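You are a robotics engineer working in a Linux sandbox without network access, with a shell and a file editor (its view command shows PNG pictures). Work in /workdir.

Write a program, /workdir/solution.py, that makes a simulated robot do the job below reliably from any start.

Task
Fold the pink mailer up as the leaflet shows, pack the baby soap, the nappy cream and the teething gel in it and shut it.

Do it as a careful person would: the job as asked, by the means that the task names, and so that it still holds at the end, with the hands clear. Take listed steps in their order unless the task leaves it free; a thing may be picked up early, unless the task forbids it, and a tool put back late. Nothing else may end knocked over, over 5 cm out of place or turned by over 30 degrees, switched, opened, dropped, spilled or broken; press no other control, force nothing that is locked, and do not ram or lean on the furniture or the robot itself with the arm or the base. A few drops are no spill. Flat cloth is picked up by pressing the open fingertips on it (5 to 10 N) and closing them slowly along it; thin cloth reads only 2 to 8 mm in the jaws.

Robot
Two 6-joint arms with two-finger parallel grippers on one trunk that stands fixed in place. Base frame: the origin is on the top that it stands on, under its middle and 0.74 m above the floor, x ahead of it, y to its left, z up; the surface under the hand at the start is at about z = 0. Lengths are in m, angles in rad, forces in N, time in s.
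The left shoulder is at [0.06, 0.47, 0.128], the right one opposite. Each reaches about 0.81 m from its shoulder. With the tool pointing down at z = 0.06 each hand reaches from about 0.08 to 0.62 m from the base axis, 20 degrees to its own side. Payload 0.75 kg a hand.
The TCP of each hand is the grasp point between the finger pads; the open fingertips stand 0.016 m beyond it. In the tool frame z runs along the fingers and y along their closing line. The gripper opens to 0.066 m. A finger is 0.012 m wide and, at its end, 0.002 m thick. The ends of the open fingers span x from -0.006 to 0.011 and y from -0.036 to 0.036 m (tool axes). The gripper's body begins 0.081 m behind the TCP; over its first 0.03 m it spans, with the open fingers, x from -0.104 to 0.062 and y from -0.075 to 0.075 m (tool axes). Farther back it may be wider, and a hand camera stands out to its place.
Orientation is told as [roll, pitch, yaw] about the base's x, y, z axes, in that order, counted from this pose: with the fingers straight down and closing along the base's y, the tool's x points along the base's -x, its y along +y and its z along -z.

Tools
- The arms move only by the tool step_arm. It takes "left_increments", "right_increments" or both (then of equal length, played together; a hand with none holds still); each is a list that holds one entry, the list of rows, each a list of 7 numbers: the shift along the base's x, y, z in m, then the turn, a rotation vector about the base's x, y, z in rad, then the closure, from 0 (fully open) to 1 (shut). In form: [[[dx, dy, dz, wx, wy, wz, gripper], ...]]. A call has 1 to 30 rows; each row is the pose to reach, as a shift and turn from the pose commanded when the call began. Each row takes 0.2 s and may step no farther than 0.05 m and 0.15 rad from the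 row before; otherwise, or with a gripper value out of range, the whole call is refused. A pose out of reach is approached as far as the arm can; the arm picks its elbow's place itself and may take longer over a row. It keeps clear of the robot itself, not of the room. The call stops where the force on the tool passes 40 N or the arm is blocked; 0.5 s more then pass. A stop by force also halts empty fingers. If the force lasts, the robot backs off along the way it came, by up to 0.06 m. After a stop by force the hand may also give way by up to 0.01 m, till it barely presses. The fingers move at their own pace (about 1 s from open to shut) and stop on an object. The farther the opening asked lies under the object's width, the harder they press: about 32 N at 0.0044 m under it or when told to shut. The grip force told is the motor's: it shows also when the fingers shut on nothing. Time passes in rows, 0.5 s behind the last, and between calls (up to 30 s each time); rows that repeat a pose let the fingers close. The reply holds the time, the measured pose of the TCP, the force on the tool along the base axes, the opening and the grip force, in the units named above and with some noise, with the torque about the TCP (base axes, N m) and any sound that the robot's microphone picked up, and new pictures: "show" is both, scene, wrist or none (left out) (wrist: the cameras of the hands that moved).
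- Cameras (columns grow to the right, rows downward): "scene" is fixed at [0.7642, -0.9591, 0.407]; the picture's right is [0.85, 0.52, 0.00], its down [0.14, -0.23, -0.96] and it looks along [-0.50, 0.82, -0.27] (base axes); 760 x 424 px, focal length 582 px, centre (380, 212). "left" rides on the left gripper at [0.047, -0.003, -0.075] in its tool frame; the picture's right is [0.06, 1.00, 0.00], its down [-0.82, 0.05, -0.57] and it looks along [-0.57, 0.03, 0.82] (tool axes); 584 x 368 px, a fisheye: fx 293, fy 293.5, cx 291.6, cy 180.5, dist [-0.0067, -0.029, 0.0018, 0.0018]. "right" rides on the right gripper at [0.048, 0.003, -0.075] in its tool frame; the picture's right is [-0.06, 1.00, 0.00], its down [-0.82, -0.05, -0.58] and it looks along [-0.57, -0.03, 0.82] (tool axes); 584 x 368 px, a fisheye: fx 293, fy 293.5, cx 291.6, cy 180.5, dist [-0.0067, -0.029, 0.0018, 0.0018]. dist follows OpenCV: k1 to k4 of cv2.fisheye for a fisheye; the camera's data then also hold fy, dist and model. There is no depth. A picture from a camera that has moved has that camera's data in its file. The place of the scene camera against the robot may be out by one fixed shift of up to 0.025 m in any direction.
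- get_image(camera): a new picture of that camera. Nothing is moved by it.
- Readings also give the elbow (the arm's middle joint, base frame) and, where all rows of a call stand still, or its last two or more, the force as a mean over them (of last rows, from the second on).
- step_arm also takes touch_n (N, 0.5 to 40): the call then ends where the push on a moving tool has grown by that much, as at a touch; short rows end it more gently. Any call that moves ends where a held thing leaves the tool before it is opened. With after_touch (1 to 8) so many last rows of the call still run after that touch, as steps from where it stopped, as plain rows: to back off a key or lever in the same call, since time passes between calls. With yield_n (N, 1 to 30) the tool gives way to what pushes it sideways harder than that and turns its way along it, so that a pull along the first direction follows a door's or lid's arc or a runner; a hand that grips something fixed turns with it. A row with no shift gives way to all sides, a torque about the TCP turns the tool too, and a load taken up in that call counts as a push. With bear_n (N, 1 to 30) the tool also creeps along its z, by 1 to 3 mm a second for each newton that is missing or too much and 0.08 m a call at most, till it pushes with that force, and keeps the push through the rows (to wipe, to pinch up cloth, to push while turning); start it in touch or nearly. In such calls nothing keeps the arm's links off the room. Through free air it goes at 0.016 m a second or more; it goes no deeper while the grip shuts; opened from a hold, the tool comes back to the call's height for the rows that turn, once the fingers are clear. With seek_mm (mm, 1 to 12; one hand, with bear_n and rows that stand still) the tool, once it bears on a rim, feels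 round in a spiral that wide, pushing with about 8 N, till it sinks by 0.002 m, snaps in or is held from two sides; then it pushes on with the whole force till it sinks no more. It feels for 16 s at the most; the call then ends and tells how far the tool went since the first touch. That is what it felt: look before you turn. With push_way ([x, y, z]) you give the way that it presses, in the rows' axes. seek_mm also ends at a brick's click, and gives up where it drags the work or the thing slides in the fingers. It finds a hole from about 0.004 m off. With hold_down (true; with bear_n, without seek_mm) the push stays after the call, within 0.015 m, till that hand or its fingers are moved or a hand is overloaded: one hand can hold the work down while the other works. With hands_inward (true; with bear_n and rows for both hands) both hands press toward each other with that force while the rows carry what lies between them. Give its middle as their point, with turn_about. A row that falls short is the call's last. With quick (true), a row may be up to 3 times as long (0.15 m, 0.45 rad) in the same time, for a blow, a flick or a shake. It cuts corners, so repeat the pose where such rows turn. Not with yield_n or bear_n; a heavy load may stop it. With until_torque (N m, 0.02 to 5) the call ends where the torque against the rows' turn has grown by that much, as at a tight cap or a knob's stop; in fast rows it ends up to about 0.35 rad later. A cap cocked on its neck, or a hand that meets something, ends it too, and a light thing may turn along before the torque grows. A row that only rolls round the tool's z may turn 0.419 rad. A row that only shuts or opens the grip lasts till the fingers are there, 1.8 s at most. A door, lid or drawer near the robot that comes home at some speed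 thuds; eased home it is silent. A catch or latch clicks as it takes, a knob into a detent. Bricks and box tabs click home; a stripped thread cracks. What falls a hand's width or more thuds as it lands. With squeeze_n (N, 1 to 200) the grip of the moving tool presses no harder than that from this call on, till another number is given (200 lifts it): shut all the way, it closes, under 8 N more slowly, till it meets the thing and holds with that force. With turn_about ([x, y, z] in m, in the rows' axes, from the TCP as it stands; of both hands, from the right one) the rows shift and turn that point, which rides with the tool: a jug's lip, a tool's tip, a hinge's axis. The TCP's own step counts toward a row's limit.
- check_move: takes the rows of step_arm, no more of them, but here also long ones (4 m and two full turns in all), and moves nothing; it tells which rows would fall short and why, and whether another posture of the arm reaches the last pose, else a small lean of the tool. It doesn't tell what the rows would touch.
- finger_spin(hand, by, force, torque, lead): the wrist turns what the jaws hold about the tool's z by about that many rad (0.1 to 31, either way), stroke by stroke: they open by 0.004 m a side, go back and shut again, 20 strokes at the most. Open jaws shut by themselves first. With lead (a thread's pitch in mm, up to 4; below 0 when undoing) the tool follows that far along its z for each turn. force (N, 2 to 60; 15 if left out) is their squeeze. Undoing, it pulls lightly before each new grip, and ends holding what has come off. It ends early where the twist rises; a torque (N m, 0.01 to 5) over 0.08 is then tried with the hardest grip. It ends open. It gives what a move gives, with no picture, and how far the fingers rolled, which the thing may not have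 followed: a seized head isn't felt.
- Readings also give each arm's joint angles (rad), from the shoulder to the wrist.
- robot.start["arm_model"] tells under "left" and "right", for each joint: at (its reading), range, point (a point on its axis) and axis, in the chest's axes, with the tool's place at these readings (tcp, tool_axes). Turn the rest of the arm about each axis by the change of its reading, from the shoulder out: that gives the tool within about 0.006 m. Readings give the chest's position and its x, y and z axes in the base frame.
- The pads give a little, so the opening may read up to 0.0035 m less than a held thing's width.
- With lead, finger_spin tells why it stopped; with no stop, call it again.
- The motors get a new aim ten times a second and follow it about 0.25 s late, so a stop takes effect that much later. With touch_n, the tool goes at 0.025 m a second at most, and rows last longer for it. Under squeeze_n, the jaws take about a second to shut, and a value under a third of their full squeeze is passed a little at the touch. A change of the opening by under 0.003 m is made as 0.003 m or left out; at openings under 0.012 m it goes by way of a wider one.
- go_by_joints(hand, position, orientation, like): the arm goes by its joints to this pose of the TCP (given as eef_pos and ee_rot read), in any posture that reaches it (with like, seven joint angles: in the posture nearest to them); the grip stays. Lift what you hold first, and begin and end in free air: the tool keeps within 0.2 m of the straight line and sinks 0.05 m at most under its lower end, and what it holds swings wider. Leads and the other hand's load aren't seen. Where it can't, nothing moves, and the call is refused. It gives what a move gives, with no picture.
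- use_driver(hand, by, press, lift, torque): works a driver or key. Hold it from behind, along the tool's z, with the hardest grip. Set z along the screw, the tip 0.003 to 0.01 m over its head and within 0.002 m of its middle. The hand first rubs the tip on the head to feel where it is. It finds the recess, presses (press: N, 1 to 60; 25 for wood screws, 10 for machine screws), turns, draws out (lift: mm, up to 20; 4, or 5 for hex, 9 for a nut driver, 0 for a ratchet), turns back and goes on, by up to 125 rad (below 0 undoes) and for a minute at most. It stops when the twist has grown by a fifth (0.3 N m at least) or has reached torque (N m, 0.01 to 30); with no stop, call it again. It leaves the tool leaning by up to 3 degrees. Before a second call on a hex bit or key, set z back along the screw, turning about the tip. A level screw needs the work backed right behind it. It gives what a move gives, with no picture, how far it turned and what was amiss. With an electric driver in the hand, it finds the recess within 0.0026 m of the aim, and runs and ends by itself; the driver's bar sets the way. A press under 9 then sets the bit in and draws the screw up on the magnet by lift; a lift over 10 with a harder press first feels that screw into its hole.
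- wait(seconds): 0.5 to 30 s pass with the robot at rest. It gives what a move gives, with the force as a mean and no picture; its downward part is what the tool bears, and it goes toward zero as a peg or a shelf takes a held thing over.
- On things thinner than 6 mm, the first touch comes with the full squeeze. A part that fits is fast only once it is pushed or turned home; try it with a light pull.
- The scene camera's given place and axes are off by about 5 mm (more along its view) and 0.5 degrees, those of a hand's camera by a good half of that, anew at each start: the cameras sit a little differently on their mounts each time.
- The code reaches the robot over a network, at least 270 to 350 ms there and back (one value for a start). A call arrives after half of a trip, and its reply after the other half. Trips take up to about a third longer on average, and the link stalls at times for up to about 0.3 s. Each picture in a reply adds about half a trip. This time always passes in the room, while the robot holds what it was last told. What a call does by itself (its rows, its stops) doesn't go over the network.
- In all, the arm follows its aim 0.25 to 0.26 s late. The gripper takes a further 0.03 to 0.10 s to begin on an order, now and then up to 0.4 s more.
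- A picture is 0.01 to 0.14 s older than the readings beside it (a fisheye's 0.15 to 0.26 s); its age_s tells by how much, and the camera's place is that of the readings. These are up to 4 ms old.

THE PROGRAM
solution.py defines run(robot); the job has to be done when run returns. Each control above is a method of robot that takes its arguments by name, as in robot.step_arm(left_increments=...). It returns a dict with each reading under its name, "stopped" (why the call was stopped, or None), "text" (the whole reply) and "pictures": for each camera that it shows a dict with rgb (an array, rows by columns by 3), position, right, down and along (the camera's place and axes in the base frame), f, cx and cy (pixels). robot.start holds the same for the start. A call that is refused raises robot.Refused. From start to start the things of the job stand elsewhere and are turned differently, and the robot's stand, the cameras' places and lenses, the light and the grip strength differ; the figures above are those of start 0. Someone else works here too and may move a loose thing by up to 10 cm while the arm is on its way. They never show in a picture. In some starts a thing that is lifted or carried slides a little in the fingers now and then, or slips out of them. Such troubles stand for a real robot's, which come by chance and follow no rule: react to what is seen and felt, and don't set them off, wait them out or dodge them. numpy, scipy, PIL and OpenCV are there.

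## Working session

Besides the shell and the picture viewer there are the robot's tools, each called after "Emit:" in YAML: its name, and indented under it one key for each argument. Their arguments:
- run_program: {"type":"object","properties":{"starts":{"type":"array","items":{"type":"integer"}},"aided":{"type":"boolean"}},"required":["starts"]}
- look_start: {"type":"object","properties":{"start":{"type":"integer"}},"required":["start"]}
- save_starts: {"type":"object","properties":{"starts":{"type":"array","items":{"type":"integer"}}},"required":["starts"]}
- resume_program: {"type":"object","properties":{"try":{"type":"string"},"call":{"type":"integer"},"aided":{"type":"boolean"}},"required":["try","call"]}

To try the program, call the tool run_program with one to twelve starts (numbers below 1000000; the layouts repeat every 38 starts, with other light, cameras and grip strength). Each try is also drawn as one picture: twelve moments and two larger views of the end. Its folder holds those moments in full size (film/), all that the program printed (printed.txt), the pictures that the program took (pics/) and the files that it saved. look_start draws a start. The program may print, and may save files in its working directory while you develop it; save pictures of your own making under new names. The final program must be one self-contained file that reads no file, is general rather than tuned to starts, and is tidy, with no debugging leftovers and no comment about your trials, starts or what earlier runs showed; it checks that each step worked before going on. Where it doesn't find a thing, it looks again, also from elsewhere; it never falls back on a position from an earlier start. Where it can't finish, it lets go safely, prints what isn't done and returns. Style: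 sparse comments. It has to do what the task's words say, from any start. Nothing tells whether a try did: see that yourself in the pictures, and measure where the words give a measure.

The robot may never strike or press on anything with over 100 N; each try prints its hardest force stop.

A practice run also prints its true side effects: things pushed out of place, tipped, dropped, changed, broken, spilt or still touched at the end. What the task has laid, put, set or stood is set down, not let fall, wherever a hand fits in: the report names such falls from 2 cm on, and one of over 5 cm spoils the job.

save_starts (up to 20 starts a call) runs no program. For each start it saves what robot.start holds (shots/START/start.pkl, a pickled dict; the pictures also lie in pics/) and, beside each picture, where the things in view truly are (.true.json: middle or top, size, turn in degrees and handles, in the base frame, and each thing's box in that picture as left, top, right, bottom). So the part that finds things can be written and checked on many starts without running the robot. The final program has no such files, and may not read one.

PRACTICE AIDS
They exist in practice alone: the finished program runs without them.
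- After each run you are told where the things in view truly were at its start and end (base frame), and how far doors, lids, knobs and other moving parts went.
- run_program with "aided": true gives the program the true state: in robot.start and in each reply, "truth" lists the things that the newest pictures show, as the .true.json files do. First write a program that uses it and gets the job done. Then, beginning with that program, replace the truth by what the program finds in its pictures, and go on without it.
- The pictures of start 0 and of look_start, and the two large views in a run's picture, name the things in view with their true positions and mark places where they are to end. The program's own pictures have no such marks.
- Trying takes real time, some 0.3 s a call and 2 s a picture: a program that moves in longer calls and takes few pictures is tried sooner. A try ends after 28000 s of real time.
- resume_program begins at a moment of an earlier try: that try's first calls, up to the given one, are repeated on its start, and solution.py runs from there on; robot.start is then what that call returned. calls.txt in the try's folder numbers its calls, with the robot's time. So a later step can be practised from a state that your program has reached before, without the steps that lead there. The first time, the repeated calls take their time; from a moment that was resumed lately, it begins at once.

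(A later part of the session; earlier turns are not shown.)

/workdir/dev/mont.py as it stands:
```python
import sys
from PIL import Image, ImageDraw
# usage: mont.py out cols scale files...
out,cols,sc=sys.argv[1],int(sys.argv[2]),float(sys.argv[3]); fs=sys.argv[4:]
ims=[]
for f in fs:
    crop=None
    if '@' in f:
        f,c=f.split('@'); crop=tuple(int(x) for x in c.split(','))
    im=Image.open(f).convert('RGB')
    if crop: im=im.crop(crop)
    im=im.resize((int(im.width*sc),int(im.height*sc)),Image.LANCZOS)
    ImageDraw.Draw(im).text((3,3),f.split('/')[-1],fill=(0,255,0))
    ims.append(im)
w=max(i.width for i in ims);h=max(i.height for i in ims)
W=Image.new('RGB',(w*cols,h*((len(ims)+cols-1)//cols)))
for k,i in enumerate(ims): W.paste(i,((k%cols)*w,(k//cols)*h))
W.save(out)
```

View /tmp/a.png

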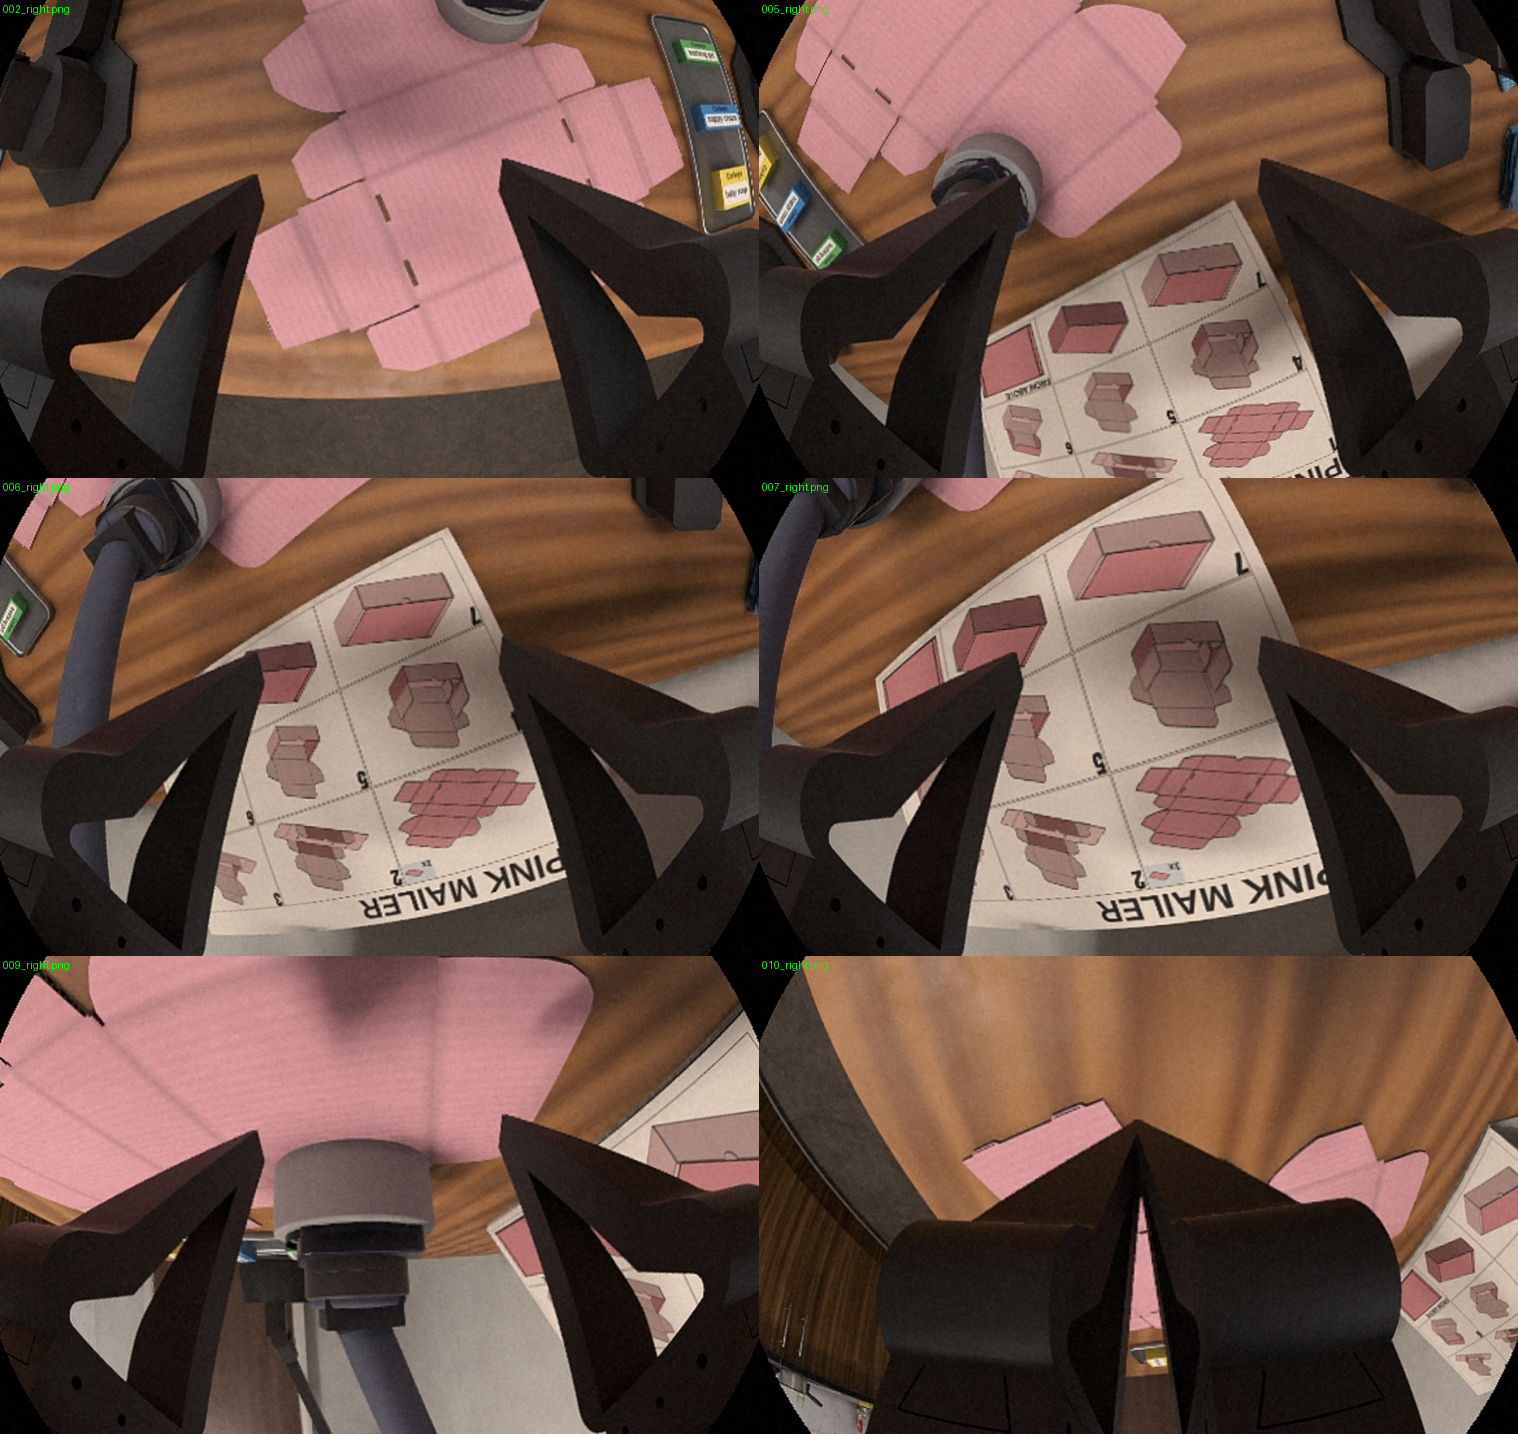

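```bash
cd /workdir && python3 -c "
from PIL import Image
W=Image.new('RGB',(1700,1100))
W.paste(Image.open('runs/003_start19/pics/007_right.png').crop((120,0,440,350)).rotate(180).resize((960,1050),Image.LANCZOS),(0,0))
W.paste(Image.open('shots/5/pics/000_scene.png').crop((440,80,660,280)).resize((740,672),Image.LANCZOS),(960,0))
W.paste(Image.open('runs/003_start19/pics/005_right.png').crop((160,230,340,368)).rotate(180).resize((558,428),Image.LANCZOS),(960,672))
W.save('/tmp/a.png')"
```

```text
(no output)
```

View /tmp/a.png

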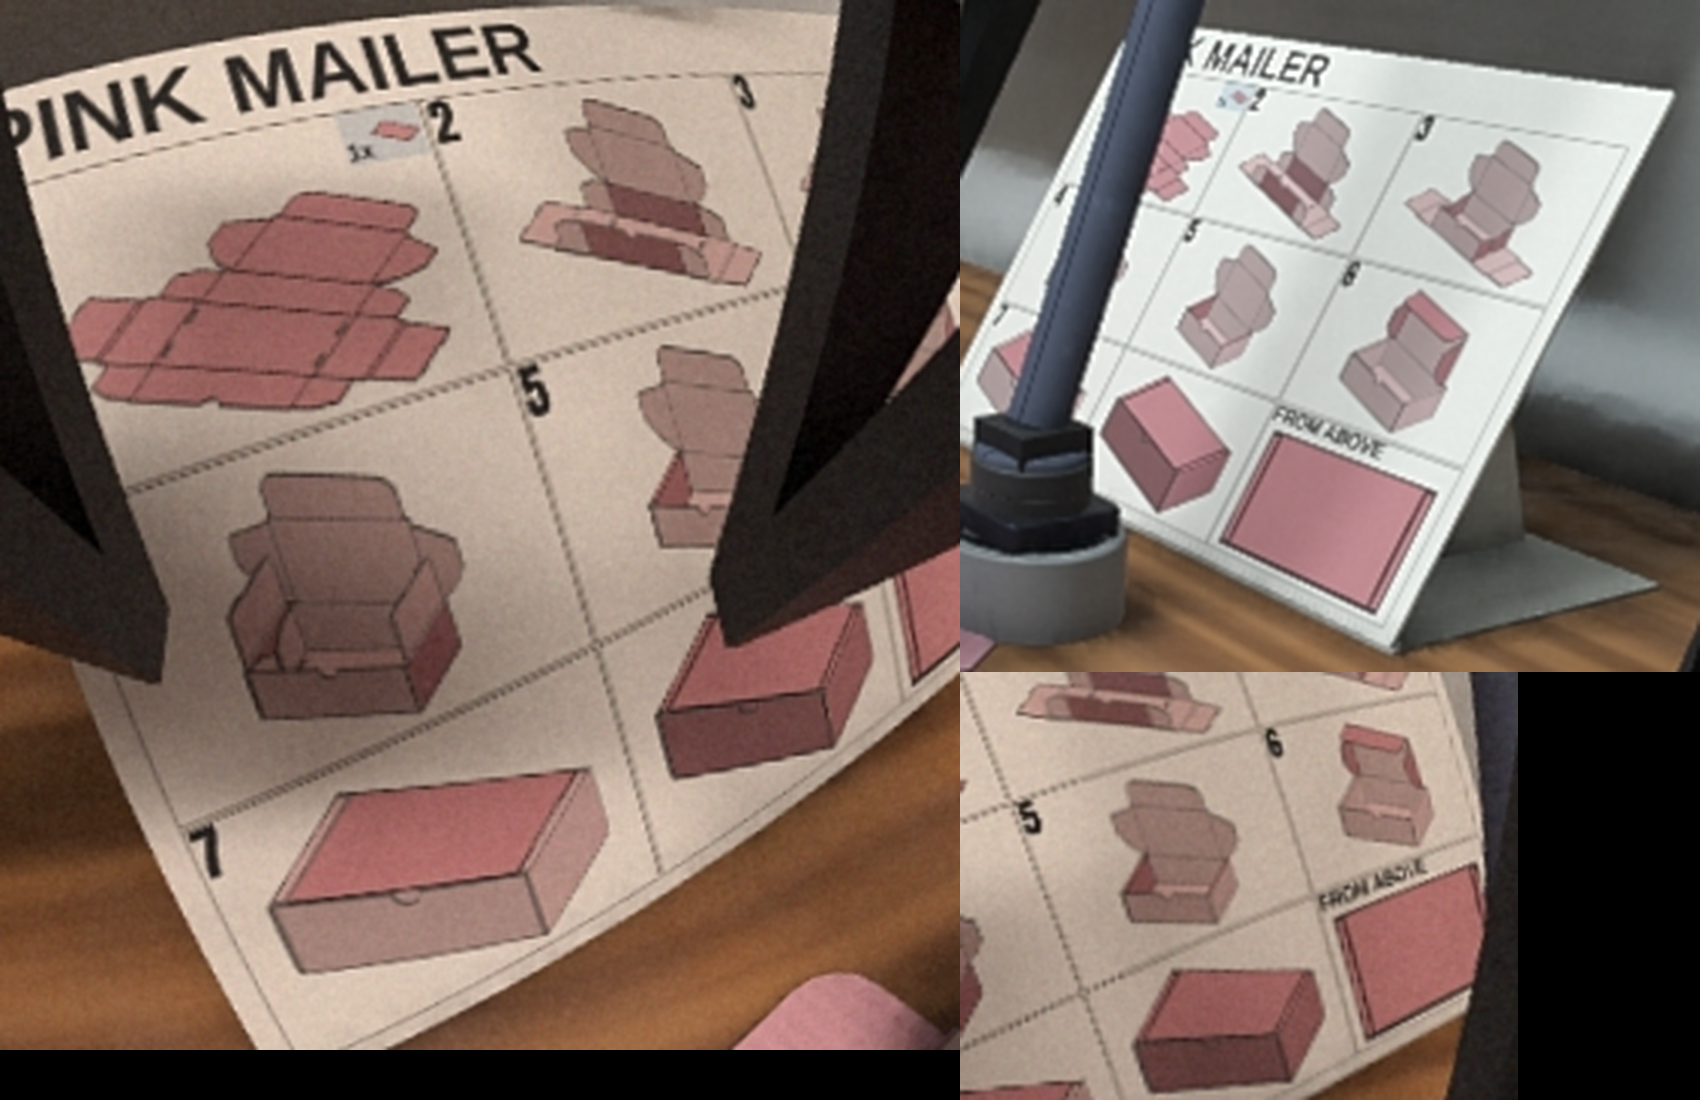

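```bash
cd /workdir && cat > dev/kin.py <<'EOF'
import numpy as np
from scipy.spatial.transform import Rotation as Rot
DOWN = np.diag([-1.0, 1.0, -1.0])
def rpy(r, p, y): return Rot.from_euler('xyz', [r, p, y]).as_matrix() @ DOWN
def to_rpy(R): return Rot.from_matrix(R @ DOWN).as_euler('xyz')
def skew(a): return np.array([[0, -a[2], a[1]], [a[2], 0, -a[0]], [-a[1], a[0], 0.0]])
def expm(w):
    t = np.sqrt(w[0]**2+w[1]**2+w[2]**2)
    if t < 1e-12: return np.eye(3)
    K = skew(np.asarray(w) / t)
    return np.eye(3) + np.sin(t) * K + (1 - np.cos(t)) * K @ K
def logm(R): return Rot.from_matrix(R).as_rotvec()
def unit(v):
    v = np.asarray(v, float); return v / np.linalg.norm(v)
J6 = [0, 1, 3, 4, 5, 6]
class Chain:
    def __init__(s, start, hand):
        m = start['arm_model'][hand]
        c = np.array([0,0,0.128])
        s.at = np.array(m['at'])[J6]; s.range = np.array(m['range'])[J6]
        s.pt = np.array(m['point'])[J6] + c
        s.ax = np.array([unit(m['axis'][j]) for j in J6])
        s.tcp = np.array(m['tcp']) + c
        s.R = Rot.from_matrix(np.array(m['tool_axes']).T).as_matrix()
    def full(s, q):
        R = np.eye(3); t = np.zeros(3); P = []; A = []
        for j in range(6):
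            P.append(R @ s.pt[j] + t); A.append(R @ s.ax[j])
            E = expm(s.ax[j] * (q[j] - s.at[j]))
            t = t + R @ (s.pt[j] - E @ s.pt[j]); R = R @ E
        return R @ s.tcp + t, R @ s.R, np.array(P), np.array(A)
    def fk(s, q): return s.full(q)[:2]
    def jac(s, q):
        p, R, P, A = s.full(q)
        return np.vstack([np.cross(A, p - P).T, A.T])
    def ik(s, p, R, q, n=40):
        q = np.array(q, float)
        for _ in range(n):
            p1, R1, P, A = s.full(q)
            e = np.r_[p - p1, 0.2 * logm(R @ R1.T)]
            if e @ e < 1e-11: break
            J = np.vstack([np.cross(A, p1 - P).T, 0.2 * A.T])
            d = np.linalg.solve(J.T @ J + 1e-6 * np.eye(6), J.T @ e)
            q = np.clip(q + d * min(1, 0.4 / np.abs(d).max()), s.range[:, 0], s.range[:, 1])
        return q, np.sqrt(e @ e)
EOF
cat > solution.py <<'EOF'
import sys, pickle, time
sys.path.insert(0,'/workdir/dev')
from kin import *
def run(robot):
    rng=np.random.default_rng(1)
    log=[]
    m=[t for t in robot.start['truth'] if t['name']=='pink mailer'][0]
    c=np.array(m['centre'])
    home={'left':np.array([0.3,0.4,0.25]),'right':np.array([0.3,-0.4,0.25])}
    for h in ('right','left'):
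        o=robot.go_by_joints(hand=h,position=list(home[h]),orientation=[0,0,0]); print(o['text'])
        log.append((h,home[h],rpy(0,0,0),o))
    for h in ('right','left'):
        sg=1 if h=='right' else -1
        ch=Chain(robot.start,h)
        p0=home[h];R0=rpy(0,0,0);q,_=ch.ik(p0,R0,ch.at)
        def go(p,R,**k):
            nonlocal p0,R0
            d=p-p0; w=logm(R@R0.T)
            n=int(max(np.linalg.norm(d)/0.03,np.linalg.norm(w)/0.12))+1
            rows=[list(d*(i+1)/n)+list(w*(i+1)/n)+[0] for i in range(n)]
            rows+=[rows[-1]]*2
            o=robot.step_arm(**{h+'_increments':[rows]},**k)
            p0,R0=p,R
            log.append((h,p,R,o))
            if o['stopped']: print(o['text'])
        for i in range(24):
            while True:
                yaw=sg*rng.uniform(-0.6,2.2)
                tilt=expm([sg*rng.uniform(-0.3,0.8),rng.uniform(-0.6,0.6),0])
                R=tilt@rpy(0,0,yaw)
                look=R@np.array([-0.3,0,0.95])
                if look[2]>-0.7: continue
                p=c+[rng.uniform(-.03,.05),rng.uniform(-.1,.1),0]-look*rng.uniform(0.06,0.2)
                if p[0]<0.13: continue
                q1,e=ch.ik(p,R,q)
                if e<1e-4 and q1[4]>0.4 and abs(q1[5])<2.6 and q1[2]>0.4 and np.linalg.norm(logm(R@R0.T))<1.6: break
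            q=q1
            go(p,R,show='wrist')
            if i%4==0:
                for dz in (0.003,0.006,0.012,0.02,0.017,0.012,0.006,0.0):
                    go(p+np.eye(3)[(i//4)%3]*dz,R)
        go(p0+[0,0,0.08],R0);go(home[h],rpy(0,0,0))
    pickle.dump((robot.start,log),open('log.pkl','wb'))
EOF
```

```text
(no output)
```

Emit:
run_program:
  starts: [11,13]
  aided: true

```text
start 11: the program ran to its end; ended at 302 s after 150 calls; force stops 0; side effects: none; picture: runs/004_start11/film.png
truly, at the start (base frame, m): pink mailer middle [0.207, -0.019, 0.002], turned 86.0 degrees; baby soap middle [0.231, 0.303, 0.014], turned 94.0 degrees; pink mailer inside top [0.203, -0.019, 0.003], turned 86.0 degrees; nappy cream middle [0.149, 0.298, 0.014], turned 94.0 degrees; teething gel middle [0.069, 0.293, 0.013], turned 94.0 degrees; gift tray middle [0.149, 0.298, 0.006], turned 94.0 degrees; pink mailer right inner wall middle [0.219, 0.177, 0.002], turned to 0.0 degrees (shut 90.0, open 0.0); pink mailer left inner wall middle [0.194, -0.215, 0.002], turned to 0.0 degrees (shut 90.0, open 0.0); pink mailer right wall top middle [0.217, 0.144, 0.002], turned to 0.0 degrees (shut 90.0, open 0.0); pink mailer left front ear middle [0.284, -0.144, 0.002], turned to -0.0 degrees (shut 90.0, open 0.0); pink mailer left wall top middle [0.196, -0.181, 0.002], turned to 0.0 degrees (shut 90.0, open 0.0); pink mailer right outer wall middle [0.215, 0.11, 0.002], turned to -0.0 degrees (shut 90.0, open 0.0); pink mailer right front ear middle [0.3, 0.095, 0.002], turned to -0.0 degrees (shut 90.0, open 0.0); pink mailer left outer wall middle [0.198, -0.148, 0.002], turned to -0.0 degrees (shut 90.0, open 0.0); pink mailer right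 back ear middle [0.129, 0.106, 0.002], turned to 0.0 degrees (shut 90.0, open 0.0)
truly, at the end (base frame, m): pink mailer middle [0.205, -0.018, 0.002], turned 87.0 degrees; baby soap middle [0.231, 0.303, 0.014], turned 94.0 degrees; pink mailer inside top [0.202, -0.018, 0.003], turned 87.0 degrees; nappy cream middle [0.149, 0.298, 0.014], turned 94.0 degrees; teething gel middle [0.069, 0.293, 0.013], turned 94.0 degrees; gift tray middle [0.149, 0.298, 0.006], turned 94.0 degrees; pink mailer left inner wall middle [0.194, -0.214, 0.002], turned to -0.0 degrees (shut 90.0, open 0.0); pink mailer right inner wall middle [0.217, 0.178, 0.002], turned to -0.0 degrees (shut 90.0, open 0.0); pink mailer left wall top middle [0.196, -0.18, 0.002], turned to -0.0 degrees (shut 90.0, open 0.0); pink mailer left front ear middle [0.284, -0.143, 0.002], turned to -0.0 degrees (shut 90.0, open 0.0); pink mailer right wall top middle [0.215, 0.145, 0.002], turned to -0.0 degrees (shut 90.0, open 0.0); pink mailer left outer wall middle [0.198, -0.147, 0.002], turned to 0.0 degrees (shut 90.0, open 0.0); pink mailer right outer wall middle [0.213, 0.111, 0.002], turned to -0.0 degrees (shut 90.0, open 0.0); pink mailer right front ear middle [0.298, 0.097, 0.002], turned to 0.0 degrees (shut 90.0, open 0.0); pink mailer left back ear middle [0.113, -0.132, 0.002], turned to 0.0 degrees (shut 90.0, open 0.0); pink mailer right back ear middle [0.127, 0.107, 0.002], turned to 0.0 degrees (shut 90.0, open 0.0)
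truly, parts that move: pink mailer right inner wall turns from 90 (shut) to 0 (open) degrees: 0 at the start, 0 to 0 on the way, -0 at the end; pink mailer left inner wall turns from 90 (shut) to 0 (open) degrees: 0 at the start, 0 to 0 on the way, -0 at the end; pink mailer right wall top turns from 90 (shut) to 0 (open) degrees: 0 at the start, 0 to 0 on the way, -0 at the end; pink mailer left front ear turns from 90 (shut) to 0 (open) degrees: -0 at the start, -0 to -0 on the way, -0 at the end; pink mailer left wall top turns from 90 (shut) to 0 (open) degrees: 0 at the start, 0 to 0 on the way, -0 at the end; pink mailer right outer wall turns from 90 (shut) to 0 (open) degrees: -0 at the start, -0 to -0 on the way, -0 at the end; pink mailer right front ear turns from 90 (shut) to 0 (open) degrees: -0 at the start, -0 to -0 on the way, 0 at the end; pink mailer left outer wall turns from 90 (shut) to 0 (open) degrees: -0 at the start, -0 to -0 on the way, 0 at the end
clock: 1.2
left_eef_pos: [0.301, 0.3451, 0.3384]
left_ee_rot: [0.007, 0.01, 0.0]
left_contact_force: [-0.5, 0.2, -1.0]
left_torque: [-0.09, -0.04, -0.05]
left_finger_gap: 0.066
left_gripper_force: 0.2
left_joint angles: [0.478, -0.22, 0.0, 1.436, -0.002, 1.939, 0.478]
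left_elbow: [0.0538, 0.473, 0.434]
right_eef_pos: [0.3035, -0.3996, 0.2461]
right_ee_rot: [0.0, 0.012, 0.0]
right_contact_force: [2.9, 0.8, 0.3]
right_torque: [0.02, -0.04, 0.01]
right_finger_gap: 0.066
right_gripper_force: 0.0
right_joint angles: [0.279, -0.34, 0.0, 1.861, 0.003, 1.635, 0.278]
right_elbow: [0.018, -0.482, 0.4311]
chest position: [0.0001, -0.0, 0.128]
chest axes: [[1.0, 0.0, 0.0], [0.0, 1.0, 0.0], [0.0, 0.0, 1.0]]
clock: 2.8
left_eef_pos: [0.3011, 0.3995, 0.2462]
left_ee_rot: [0.009, 0.018, 0.0]
left_contact_force: [1.9, -1.3, 2.5]
left_torque: [0.01, 0.01, 0.0]
left_finger_gap: 0.066
left_gripper_force: 0.1
left_joint angles: [0.288, -0.342, 0.0, 1.862, -0.003, 1.641, 0.286]
left_elbow: [0.0168, 0.483, 0.4311]
right_eef_pos: [0.3031, -0.3996, 0.2456]
right_ee_rot: [0.0, 0.014, 0.0]
right_contact_force: [2.4, -0.4, 2.7]
right_torque: [0.02, -0.06, 0.04]
right_finger_gap: 0.066
right_gripper_force: 0.1
right_joint angles: [0.279, -0.34, 0.0, 1.862, 0.003, 1.635, 0.278]
right_elbow: [0.018, -0.482, 0.4311]
chest position: [0.0001, -0.0, 0.128]
chest axes: [[1.0, 0.0, 0.0], [0.0, 1.0, 0.0], [0.0, 0.0, 1.0]]

start 13: the program ran to its end; ended at 299 s after 150 calls; force stops 0; side effects: none; picture: runs/004_start13/film.png
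truly, at the start (base frame, m): pink mailer middle [0.226, -0.036, 0.002], turned 87.0 degrees; baby soap middle [0.179, 0.29, 0.014], turned 109.0 degrees; pink mailer inside top [0.222, -0.036, 0.003], turned 87.0 degrees; nappy cream middle [0.101, 0.263, 0.014], turned 109.0 degrees; teething gel middle [0.025, 0.238, 0.013], turned 109.0 degrees; pink mailer front wall middle [0.312, -0.04, 0.002], turned to 0.0 degrees (shut 90.0, open 0.0); pink mailer right front ear middle [0.318, 0.079, 0.002], turned to -0.0 degrees (shut 90.0, open 0.0); pink mailer right outer wall middle [0.233, 0.093, 0.002], turned to -0.0 degrees (shut 90.0, open 0.0); pink mailer right wall top middle [0.235, 0.127, 0.002], turned to 0.0 degrees (shut 90.0, open 0.0); pink mailer back wall middle [0.139, -0.031, 0.002], turned to -0.0 degrees (shut 90.0, open 0.0); pink mailer right inner wall middle [0.236, 0.16, 0.002], turned to 0.0 degrees (shut 90.0, open 0.0); pink mailer left front ear middle [0.305, -0.16, 0.002], turned to -0.0 degrees (shut 90.0, open 0.0); pink mailer right back ear middle [0.147, 0.089, 0.002], turned to 0.0 degrees (shut 90.0, open 0.0); pink mailer left outer wall middle [0.219, -0.165, 0.002], turned to -0.0 degrees (shut 90.0, open 0.0); pink mailer left wall top middle [0.217, -0.198, 0.002], turned to 0.0 degrees (shut 90.0, open 0.0); pink mailer left back ear middle [0.134, -0.151, 0.002], turned to 0.0 degrees (shut 90.0, open 0.0)
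truly, at the end (base frame, m): pink mailer middle [0.226, -0.036, 0.002], turned 87.0 degrees; baby soap middle [0.179, 0.29, 0.014], turned 109.0 degrees; pink mailer inside top [0.222, -0.036, 0.003], turned 87.0 degrees; nappy cream middle [0.101, 0.263, 0.014], turned 109.0 degrees; teething gel middle [0.025, 0.238, 0.013], turned 109.0 degrees; pink mailer left inner wall middle [0.215, -0.232, 0.002], turned to -0.0 degrees (shut 90.0, open 0.0); pink mailer left wall top middle [0.217, -0.199, 0.002], turned to -0.0 degrees (shut 90.0, open 0.0); pink mailer left front ear middle [0.305, -0.161, 0.002], turned to -0.0 degrees (shut 90.0, open 0.0); gift tray middle [0.101, 0.263, 0.006], turned 109.0 degrees; pink mailer left outer wall middle [0.219, -0.165, 0.002], turned to 0.0 degrees (shut 90.0, open 0.0); pink mailer right inner wall middle [0.236, 0.16, 0.002], turned to -0.0 degrees (shut 90.0, open 0.0); pink mailer right wall top middle [0.234, 0.126, 0.002], turned to -0.0 degrees (shut 90.0, open 0.0); pink mailer left back ear middle [0.134, -0.151, 0.002], turned to 0.0 degrees (shut 90.0, open 0.0); pink mailer right outer wall middle [0.233, 0.093, 0.002], turned to 0.0 degrees (shut 90.0, open 0.0); pink mailer right front ear middle [0.318, 0.079, 0.002], turned to -0.0 degrees (shut 90.0, open 0.0); pink mailer right back ear middle [0.147, 0.088, 0.002], turned to 0.0 degrees (shut 90.0, open 0.0)
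truly, parts that move: pink mailer front wall turns from 90 (shut) to 0 (open) degrees: 0 at the start, 0 to 0 on the way, 0 at the end; pink mailer right front ear turns from 90 (shut) to 0 (open) degrees: -0 at the start, -0 to -0 on the way, -0 at the end; pink mailer right outer wall turns from 90 (shut) to 0 (open) degrees: -0 at the start, -0 to -0 on the way, 0 at the end; pink mailer right wall top turns from 90 (shut) to 0 (open) degrees: 0 at the start, 0 to 0 on the way, -0 at the end; pink mailer back wall turns from 90 (shut) to 0 (open) degrees: -0 at the start, -0 to -0 on the way, 0 at the end; pink mailer right inner wall turns from 90 (shut) to 0 (open) degrees: 0 at the start, 0 to 0 on the way, -0 at the end; pink mailer left front ear turns from 90 (shut) to 0 (open) degrees: -0 at the start, -0 to -0 on the way, -0 at the end; pink mailer right back ear turns from 90 (shut) to 0 (open) degrees: 0 at the start, 0 to 0 on the way, 0 at the end
clock: 2.7
left_eef_pos: [0.3238, 0.4269, 0.2954]
left_ee_rot: [0.002, 0.012, 0.0]
left_contact_force: [0.3, 0.1, 1.5]
left_torque: [0.03, 0.04, 0.05]
left_finger_gap: 0.0659
left_gripper_force: 0.0
left_joint angles: [0.162, -0.274, 0.0, 1.635, 0.0, 1.792, 0.161]
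left_elbow: [0.0358, 0.474, 0.433]
right_eef_pos: [0.3008, -0.3996, 0.2461]
right_ee_rot: [-0.007, 0.014, 0.002]
right_contact_force: [1.5, 1.1, 2.2]
right_torque: [-0.02, 0.1, -0.02]
right_finger_gap: 0.0659
right_gripper_force: 0.0
right_joint angles: [0.288, -0.346, 0.0, 1.866, -0.002, 1.639, 0.284]
right_elbow: [0.0159, -0.4831, 0.4299]
chest position: [0.0002, -0.0001, 0.1281]
chest axes: [[1.0, 0.0, 0.0], [0.0, 1.0, 0.0], [0.0, 0.0, 1.0]]
clock: 4.1
left_eef_pos: [0.301, 0.4007, 0.2463]
left_ee_rot: [0.004, 0.014, 0.0]
left_contact_force: [2.2, -0.2, 1.2]
left_torque: [0.03, 0.06, 0.01]
left_finger_gap: 0.0659
left_gripper_force: 0.0
left_joint angles: [0.279, -0.346, 0.0, 1.866, 0.002, 1.639, 0.278]
left_elbow: [0.0159, 0.4831, 0.4298]
right_eef_pos: [0.3007, -0.3997, 0.2459]
right_ee_rot: [-0.007, 0.014, 0.002]
right_contact_force: [2.5, 0.6, 1.9]
right_torque: [-0.06, 0.11, 0.03]
right_finger_gap: 0.0659
right_gripper_force: 0.1
right_joint angles: [0.288, -0.346, 0.0, 1.866, -0.002, 1.637, 0.284]
right_elbow: [0.0159, -0.4831, 0.4299]
chest position: [0.0002, -0.0001, 0.1281]
chest axes: [[1.0, 0.0, 0.0], [0.0, 1.0, 0.0], [0.0, 0.0, 1.0]]
```

```bash
cd /workdir && cat > dev/an1.py <<'EOF'
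import sys,pickle
sys.path.insert(0,'dev')
from kin import *
np.set_printoptions(precision=1,suppress=True,linewidth=200)
st,log=pickle.load(open(sys.argv[1]+'/log.pkl','rb'))
for hh in ('right',):
    ch=Chain(st,hh); qp=None
    for h,p,R,o in log[:45]:
        if h!=hh: continue
        qr=np.array(o[h+'_joint angles'])[J6]
        pf,Rf=ch.fk(qr)
        qm,_=ch.ik(np.array(o[h+'_eef_pos']),rpy(*o[h+'_ee_rot']),qr)
        qc,_=ch.ik(p,R,qr)
        if qp is None: qp=qc
        f=lambda v:' '.join('%5.0f'%x for x in v*1000)
        print('dq',f(qc-qp),'| err',f(qm-qc),'| perr',f(np.array(o[h+'_eef_pos'])-p),'| fk',f(pf-o[h+'_eef_pos']),o[h+'_contact_force'])
        qp=qc
print([ (i,[t for t in o['truth'] if t['name']=='pink mailer'][0]['centre'][:2]) for i,(h,p,R,o) in enumerate(log) if i%10==0])
EOF
python3 dev/an1.py runs/004_start11; ls runs/004_start11/pics | grep png | tr '\n' ' '
```

```text
dq     0     0     0     0     0     0 | err    -5    18    -2     3    -4    -5 | perr     4     0    -4 | fk    -1    -0    -0 [2.9, 0.8, 0.3]
dq   951   593   -46   362 -1008  1229 | err    -3     7    17    -0     0    -6 | perr    -0    -6    -9 | fk    -0     0    -0 [-0.6, -2.6, -0.1]
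dq    -7     3    -4     4     4    -9 | err     1     6    16    -5    -3     3 | perr    -2    -5    -8 | fk    -1    -0    -0 [-1.9, -2.9, -0.7]
dq    -7     3    -4     4     4    -9 | err     3     5    17    -6    -5     5 | perr    -2    -5    -9 | fk    -0    -0     0 [-0.9, -2.0, -0.1]
dq   -14     6    -9     8     7   -18 | err     2     4    16    -7    -2     5 | perr    -2    -5    -8 | fk    -0    -0     0 [-0.8, -2.5, -0.8]
dq   -19     9   -13    10    10   -23 | err     2     4    16    -5    -3     6 | perr    -2    -5    -8 | fk    -0    -0    -0 [-0.9, -2.1, 1.0]
dq     7    -3     5    -4    -4     8 | err    -2     8    11    -1     0     0 | perr    -0    -4    -8 | fk     0     0     0 [-0.8, -1.3, 0.6]
dq    12    -5     8    -6    -6    14 | err    -1    13     3    -1     4    -2 | perr    -0    -2    -8 | fk     0     0     0 [0.6, 0.1, 0.7]
dq    14    -6     9    -8    -7    18 | err    -2    17     1    -2     2    -0 | perr     0    -2    -9 | fk    -0    -0    -1 [1.4, 1.7, 1.0]
dq    14    -6     9    -8    -7    18 | err    -1    24    -1    -2     3     2 | perr    -0    -1   -11 | fk    -0     0     1 [1.2, 2.7, 0.4]
dq   212    24  -335  -495   910  -723 | err    -4     4    18     0    -5     3 | perr     1    -4    -7 | fk     0    -0    -1 [0.0, -3.2, -0.8]
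dq  -560   427  -484   727   112   -98 | err    -2     3    23    -9    -8    -3 | perr    -0    -4    -9 | fk    -0     0     1 [-1.3, -2.5, -0.6]
dq    45  -123   143  -208   222    99 | err    -2    36    -4    -2    -5    -5 | perr     2     1   -15 | fk    -0    -0    -1 [2.5, 4.8, -0.5]
dq    50   -48   -17   -52  -132  -852 | err    -1    30     8    -2    -2     0 | perr     0    -1   -16 | fk    -0    -0     0 [1.4, 2.7, -0.5]
dq     3    10   -17     1     5     5 | err    -2    20    23    -3    -6    -4 | perr    -1    -3   -15 | fk     0    -0     0 [-1.2, -1.3, -0.8]
dq     3    10   -17     1     6     6 | err    -2    10    18    -5    -5    -5 | perr     0    -3   -10 | fk     0    -0    -0 [-2.0, -3.7, -0.8]
dq     6    21   -36     2    12    11 | err    -2     4    20    -6    -6    -5 | perr     0    -3    -7 | fk    -0     0     0 [-2.5, -4.3, -0.8]
dq     8    30   -51     3    17    15 | err    -2     4    20    -5    -7    -5 | perr     0    -3    -8 | fk    -0    -0    -0 [-3.4, -3.9, -0.8]
dq    -3   -11    19    -1    -7    -6 | err     2    17     1    -4     0    -1 | perr    -0     0    -8 | fk    -0    -0    -0 [1.3, 2.4, 0.8]
dq    -5   -18    31    -2   -10   -10 | err     1    35    -1    -2     2     0 | perr     0     1   -16 | fk    -1     0    -0 [3.1, 4.7, 0.4]
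dq    -6   -21    36    -2   -12   -11 | err     2    35     1    -0     0    -1 | perr    -1     1   -16 | fk    -0    -0     0 [3.3, 4.9, 0.5]
dq    -7   -21    35    -2   -11   -11 | err     3    35    -0    -0     1     1 | perr    -1     1   -16 | fk    -0     0    -0 [3.0, 4.0, -0.3]
dq  -236  -688  1049   384  -744   636 | err    -3    19     2    -6     7   -10 | perr    -0    -2    -7 | fk    -0    -0    -0 [1.9, 3.8, -0.6]
dq    11   310  -300  -124   192   -63 | err    -2     1    16    -1    -3     4 | perr    -2    -3    -5 | fk     0     0     0 [-2.3, -1.9, -0.6]
dq   641    80  -196  -737   143  -410 | err     1     5    13     2     1     1 | perr    -2    -4    -5 | fk     0    -0    -0 [0.8, -3.7, 0.0]
dq   -50  -172   478  -353  -711  1250 | err    -3    23     2     2     1    -2 | perr     0    -3   -10 | fk    -0     0     0 [0.7, 2.6, -1.1]
dq    -0    -6    -4     7     9    -8 | err    -2    25     5    -0     0     1 | perr    -0    -4   -11 | fk    -0     0    -0 [0.8, 1.4, -0.8]
dq    -0    -6    -4     7     9    -8 | err    -1    24     8    -0     3     1 | perr    -0    -5   -12 | fk    -0     0     0 [-0.2, 1.5, -1.8]
dq    -0   -12    -9    13    19   -16 | err    -2    21    16    -0     0     0 | perr    -1    -7   -13 | fk    -0     0     0 [-0.1, -0.4, -2.3]
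dq    -0   -15   -13    16    25   -20 | err    -2    22    16    -1    -1     1 | perr    -1    -7   -14 | fk    -0     0    -0 [-0.2, -0.5, -2.1]
dq     0     6     5    -6    -9     7 | err    -1    17    10     3     6    -3 | perr    -1    -5   -10 | fk     0     0     0 [0.3, -0.3, -1.0]
dq     0    10     8   -10   -16    13 | err    -2     7     4     4     2    -6 | perr     0    -2    -4 | fk    -0     0     0 [0.2, -0.6, 1.0]
dq     0    12     9   -13   -19    16 | err    -3     3    -1     5     3    -9 | perr     0    -1    -1 | fk    -0     0    -0 [-0.5, 0.2, 2.2]
dq     0    12     9   -14   -18    17 | err    -2     3    -2     6     3   -10 | perr     0    -0    -1 | fk    -0    -0    -1 [-0.2, 1.5, 1.8]
dq  -320   355  -718   760   869    26 | err     1     4    18    -4    -5    -5 | perr    -2    -4    -7 | fk     0     0     1 [-2.2, -3.5, -0.7]
dq   248  -313   434  -156  -730  -741 | err     1    24     5     0    -1     5 | perr    -1    -1   -12 | fk     0    -0     0 [-0.5, 3.1, 0.2]
dq   133   -65   189  -271    91   447 | err     0    26     1    -6    -6     8 | perr     1    -0   -10 | fk     0     0     0 [-0.6, 3.2, -0.4]
dq  -198   533 -1089   267   757  -147 | err    -1    -8    42    -4   -18    -5 | perr    -0    -5    -9 | fk    -0     0    -0 [-2.0, -5.4, -1.2]
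dq    -6     5    -8     0     4    -5 | err     2    -6    39    -4   -17     1 | perr    -2    -4    -9 | fk    -0     0     1 [-1.9, -4.4, -1.8]
dq    -5     5    -9     0     4    -5 | err     1    -2    31    -4   -13    -0 | perr    -1    -3    -9 | fk     0    -0     0 [-1.6, -4.6, -1.3]
dq   -11    11   -18     0     9   -10 | err     0    -1    27    -4    -9    -1 | perr    -1    -3    -7 | fk    -0    -0     0 [-2.0, -4.3, -1.4]
dq   -14    15   -26     0    12   -13 | err    -0     2    22    -3    -6     1 | perr    -0    -3    -7 | fk    -0    -0    -0 [-1.9, -5.5, -2.4]
dq     5    -6    10    -0    -5     5 | err    -3     8    12    -4    -2    -4 | perr     2    -2    -8 | fk     0    -0     0 [0.3, -0.6, 0.1]
dq     9    -9    16    -0    -7     8 | err    -2    17     4    -3     1    -4 | perr     1    -1   -10 | fk     0     0     0 [1.9, 3.5, 1.1]
[(0, [0.207, -0.019]), (10, [0.207, -0.019]), (20, [0.207, -0.019]), (30, [0.207, -0.019]), (40, [0.207, -0.019]), (50, [0.207, -0.019]), (60, [0.207, -0.019]), (70, [0.207, -0.019]), (80, [0.207, -0.019]), (90, [0.205, -0.018]), (100, [0.205, -0.018]), (110, [0.205, -0.018]), (120, [0.205, -0.018]), (130, [0.205, -0.018]), (140, [0.205, -0.018])]
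000_left.png 000_right.png 000_scene.png 003_right.png 015_right.png 016_right.png 018_right.png 019_right.png 031_right.png 032_right.png 034_right.png 035_right.png 047_right.png 048_right.png 050_right.png 051_right.png 062_right.png 064_right.png 065_right.png 067_right.png 078_right.png 080_right.png 081_right.png 083_right.png 094_right.png 095_right.png 096_right.png 100_left.png 111_left.png 112_left.png 113_left.png 115_left.png 125_left.png 126_left.png 128_left.png 129_left.png 139_left.png 140_left.png 141_left.png 143_left.png 153_left.png 154_left.png 155_left.png 156_left.png 166_left.png 168_left.png 169_left.png 170_left.png 180_left.png 181_left.png 182_left.png 
```

```bash
cd /workdir && P=runs/004_start13/pics; python3 dev/mont.py /tmp/a.png 4 0.7 $(ls $P/*_right.png | tail -n +2 | head -12) $(ls $P/*_left.png | tail -n +2 | head -8); cat $P/003_right.json; ls $P | head -20
```

```text
{"position": [0.1636, -0.0345, 0.168], "right": [0.5608, 0.7372, 0.377], "down": [0.7055, -0.6637, 0.2483], "along": [0.4333, 0.1266, -0.8923], "f": 293.0, "cx": 291.6, "cy": 180.5, "fy": 293.5, "dist": [-0.0067, -0.029, 0.0018, 0.0018], "model": "fisheye", "age_s": 0.225}000_left.json
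000_left.png
000_right.json
000_right.png
000_scene.json
000_scene.png
003_right.json
003_right.png
015_right.json
015_right.png
016_right.json
016_right.png
018_right.json
018_right.png
019_right.json
019_right.png
031_right.json
031_right.png
032_right.json
032_right.png
```

View /tmp/a.png

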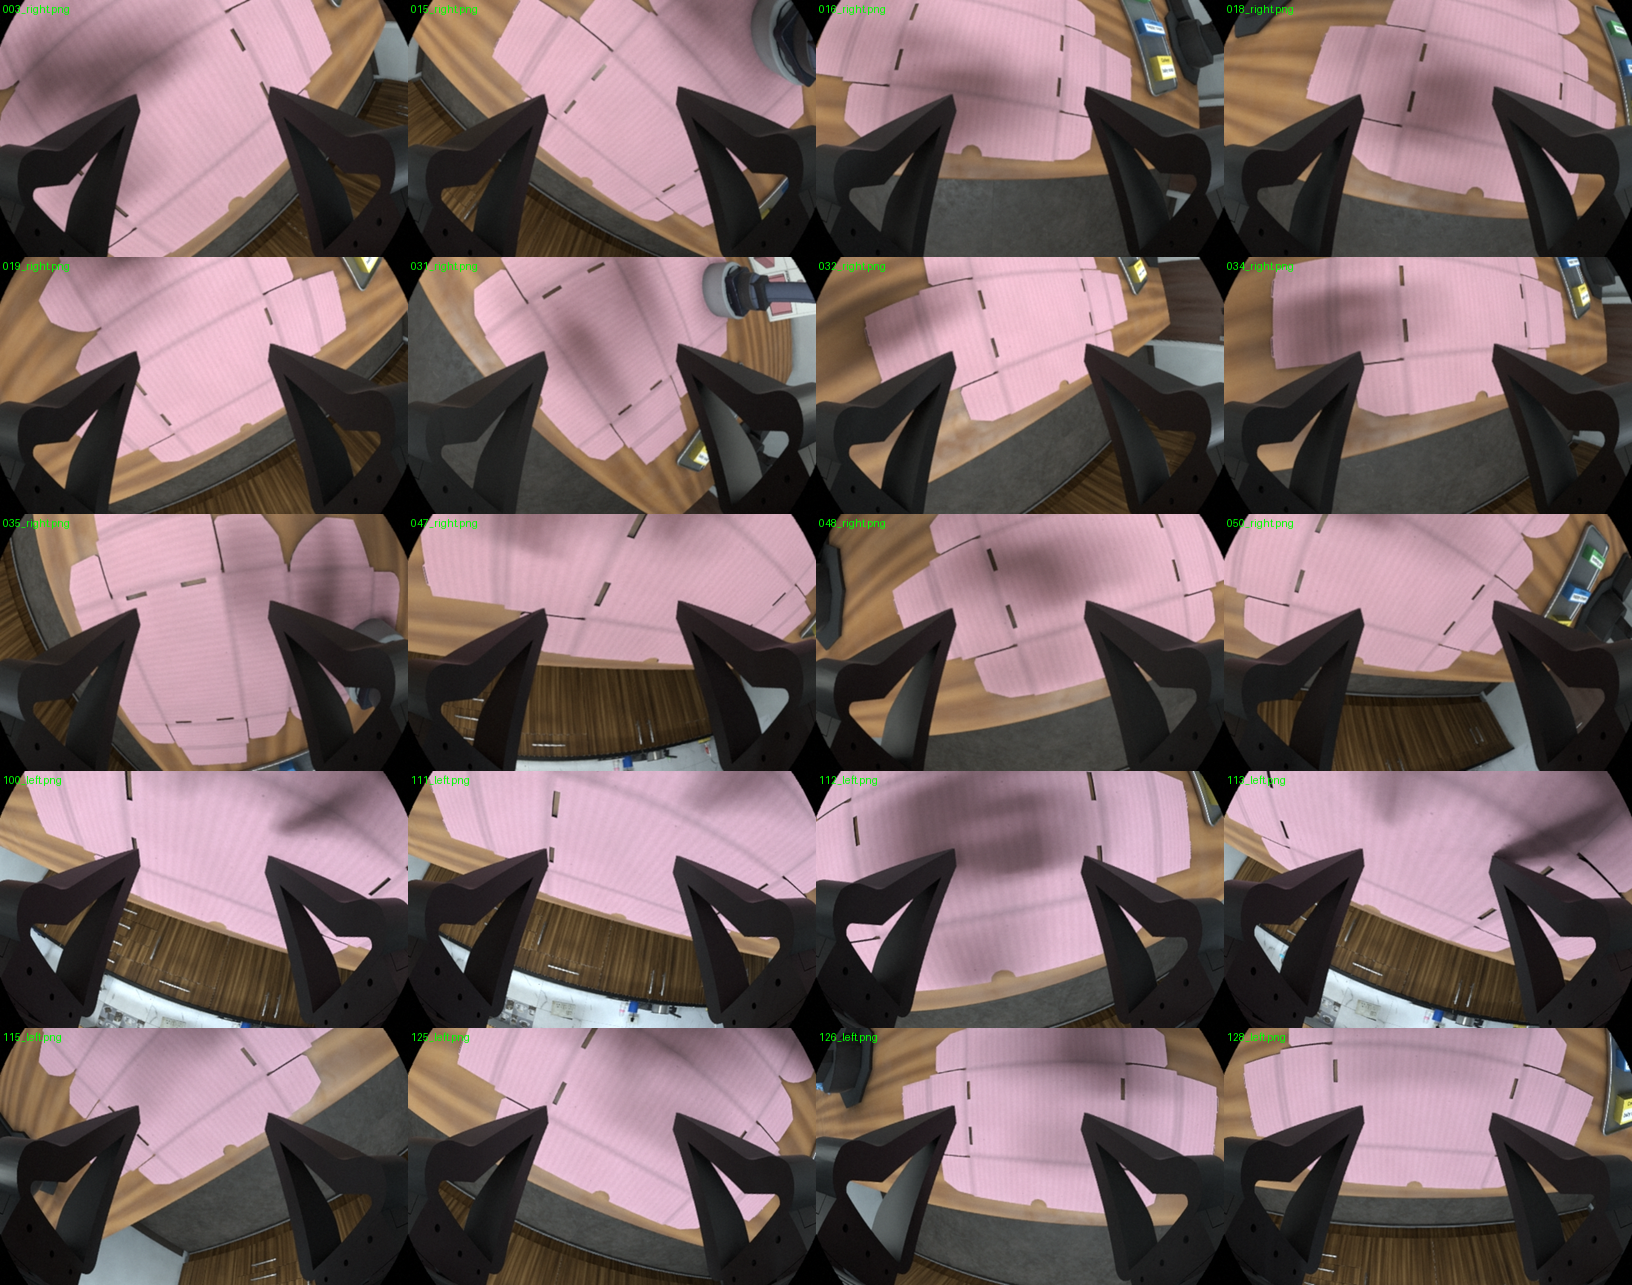

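```bash
cd /workdir && cat > dev/cam.py <<'EOF'
import numpy as np, cv2
from kin import *
class Cam:
    def __init__(s, d):
        s.rgb = d.get('rgb'); s.p = np.array(d['position'], float)
        u, _, vt = np.linalg.svd(np.array([d['right'], d['down'], d['along']], float).T)
        s.R = u @ vt
        s.f = np.array([d['f'], d.get('fy', d['f'])]); s.c = np.array([d['cx'], d['cy']])
        s.k = np.array(d['dist']) if d.get('model') == 'fisheye' else None
    def lens(s, X):
        if s.k is None: return X[..., :2] / np.maximum(X[..., 2:], 1e-3) * s.f + s.c
        r = np.hypot(X[..., 0], X[..., 1]) + 1e-12
        t = np.minimum(np.arctan2(r, X[..., 2]), 1.6); t2 = t * t
        d = t * (1 + t2 * (s.k[0] + t2 * (s.k[1] + t2 * (s.k[2] + t2 * s.k[3]))))
        return X[..., :2] * (d / r)[..., None] * s.f + s.c
    def project(s, P): return s.lens((np.asarray(P) - s.p) @ s.R)
    def rays(s, uv):
        m = (np.asarray(uv, float) - s.c) / s.f
        if s.k is None:
            X = np.concatenate([m, np.ones_like(m[..., :1])], -1); X /= np.linalg.norm(X, axis=-1, keepdims=True)
        else:
            d = np.hypot(m[..., 0], m[..., 1]) + 1e-12; t = d.copy()
            for _ in range(12):
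                t2 = t * t; t = d / (1 + t2 * (s.k[0] + t2 * (s.k[1] + t2 * (s.k[2] + t2 * s.k[3]))))
            X = np.concatenate([m * (np.sin(t) / d)[..., None], np.cos(t)[..., None]], -1)
        return X @ s.R.T
    def on_plane(s, uv, z):
        d = s.rays(uv); return s.p + d * ((z - s.p[2]) / d[..., 2:])
EOF
cat > dev/rect1.py <<'EOF'
import sys,pickle,json
sys.path.insert(0,'dev')
from cam import *
P=np.load('dev/poses0.npy')
def rect(cam,pose,S=3):
    X,Y=np.meshgrid(np.arange(-300*S,130*S)/S/1000,np.arange(-240*S,240*S)/S/1000,indexing='ij')
    c,s=np.cos(pose[2]),np.sin(pose[2])
    W=np.stack([pose[0]+c*X-s*Y,pose[1]+s*X+c*Y,X*0+0.003],-1)
    uv=cam.project(W).astype(np.float32)
    im=cv2.remap(cam.rgb,uv[...,0],uv[...,1],cv2.INTER_CUBIC)[...,::-1].copy()
    for x in range(-300,130,20): cv2.putText(im,str(x),(0,(x+300)*S+4),0,0.4,(0,255,0)); im[(x+300)*S,::6]=(0,255,0)
    for y in range(-240,240,20): cv2.putText(im,str(y),((y+240)*S-10,12),0,0.4,(0,255,0)); im[::6,(y+240)*S]=(0,255,0)
    return im
if __name__=='__main__':
    st=pickle.load(open('shots/29/start.pkl','rb'))
    cv2.imwrite('/tmp/a.png',rect(Cam(st['pictures']['scene']),P[29]))
EOF
python3 dev/rect1.py
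```

```text
(no output)
```

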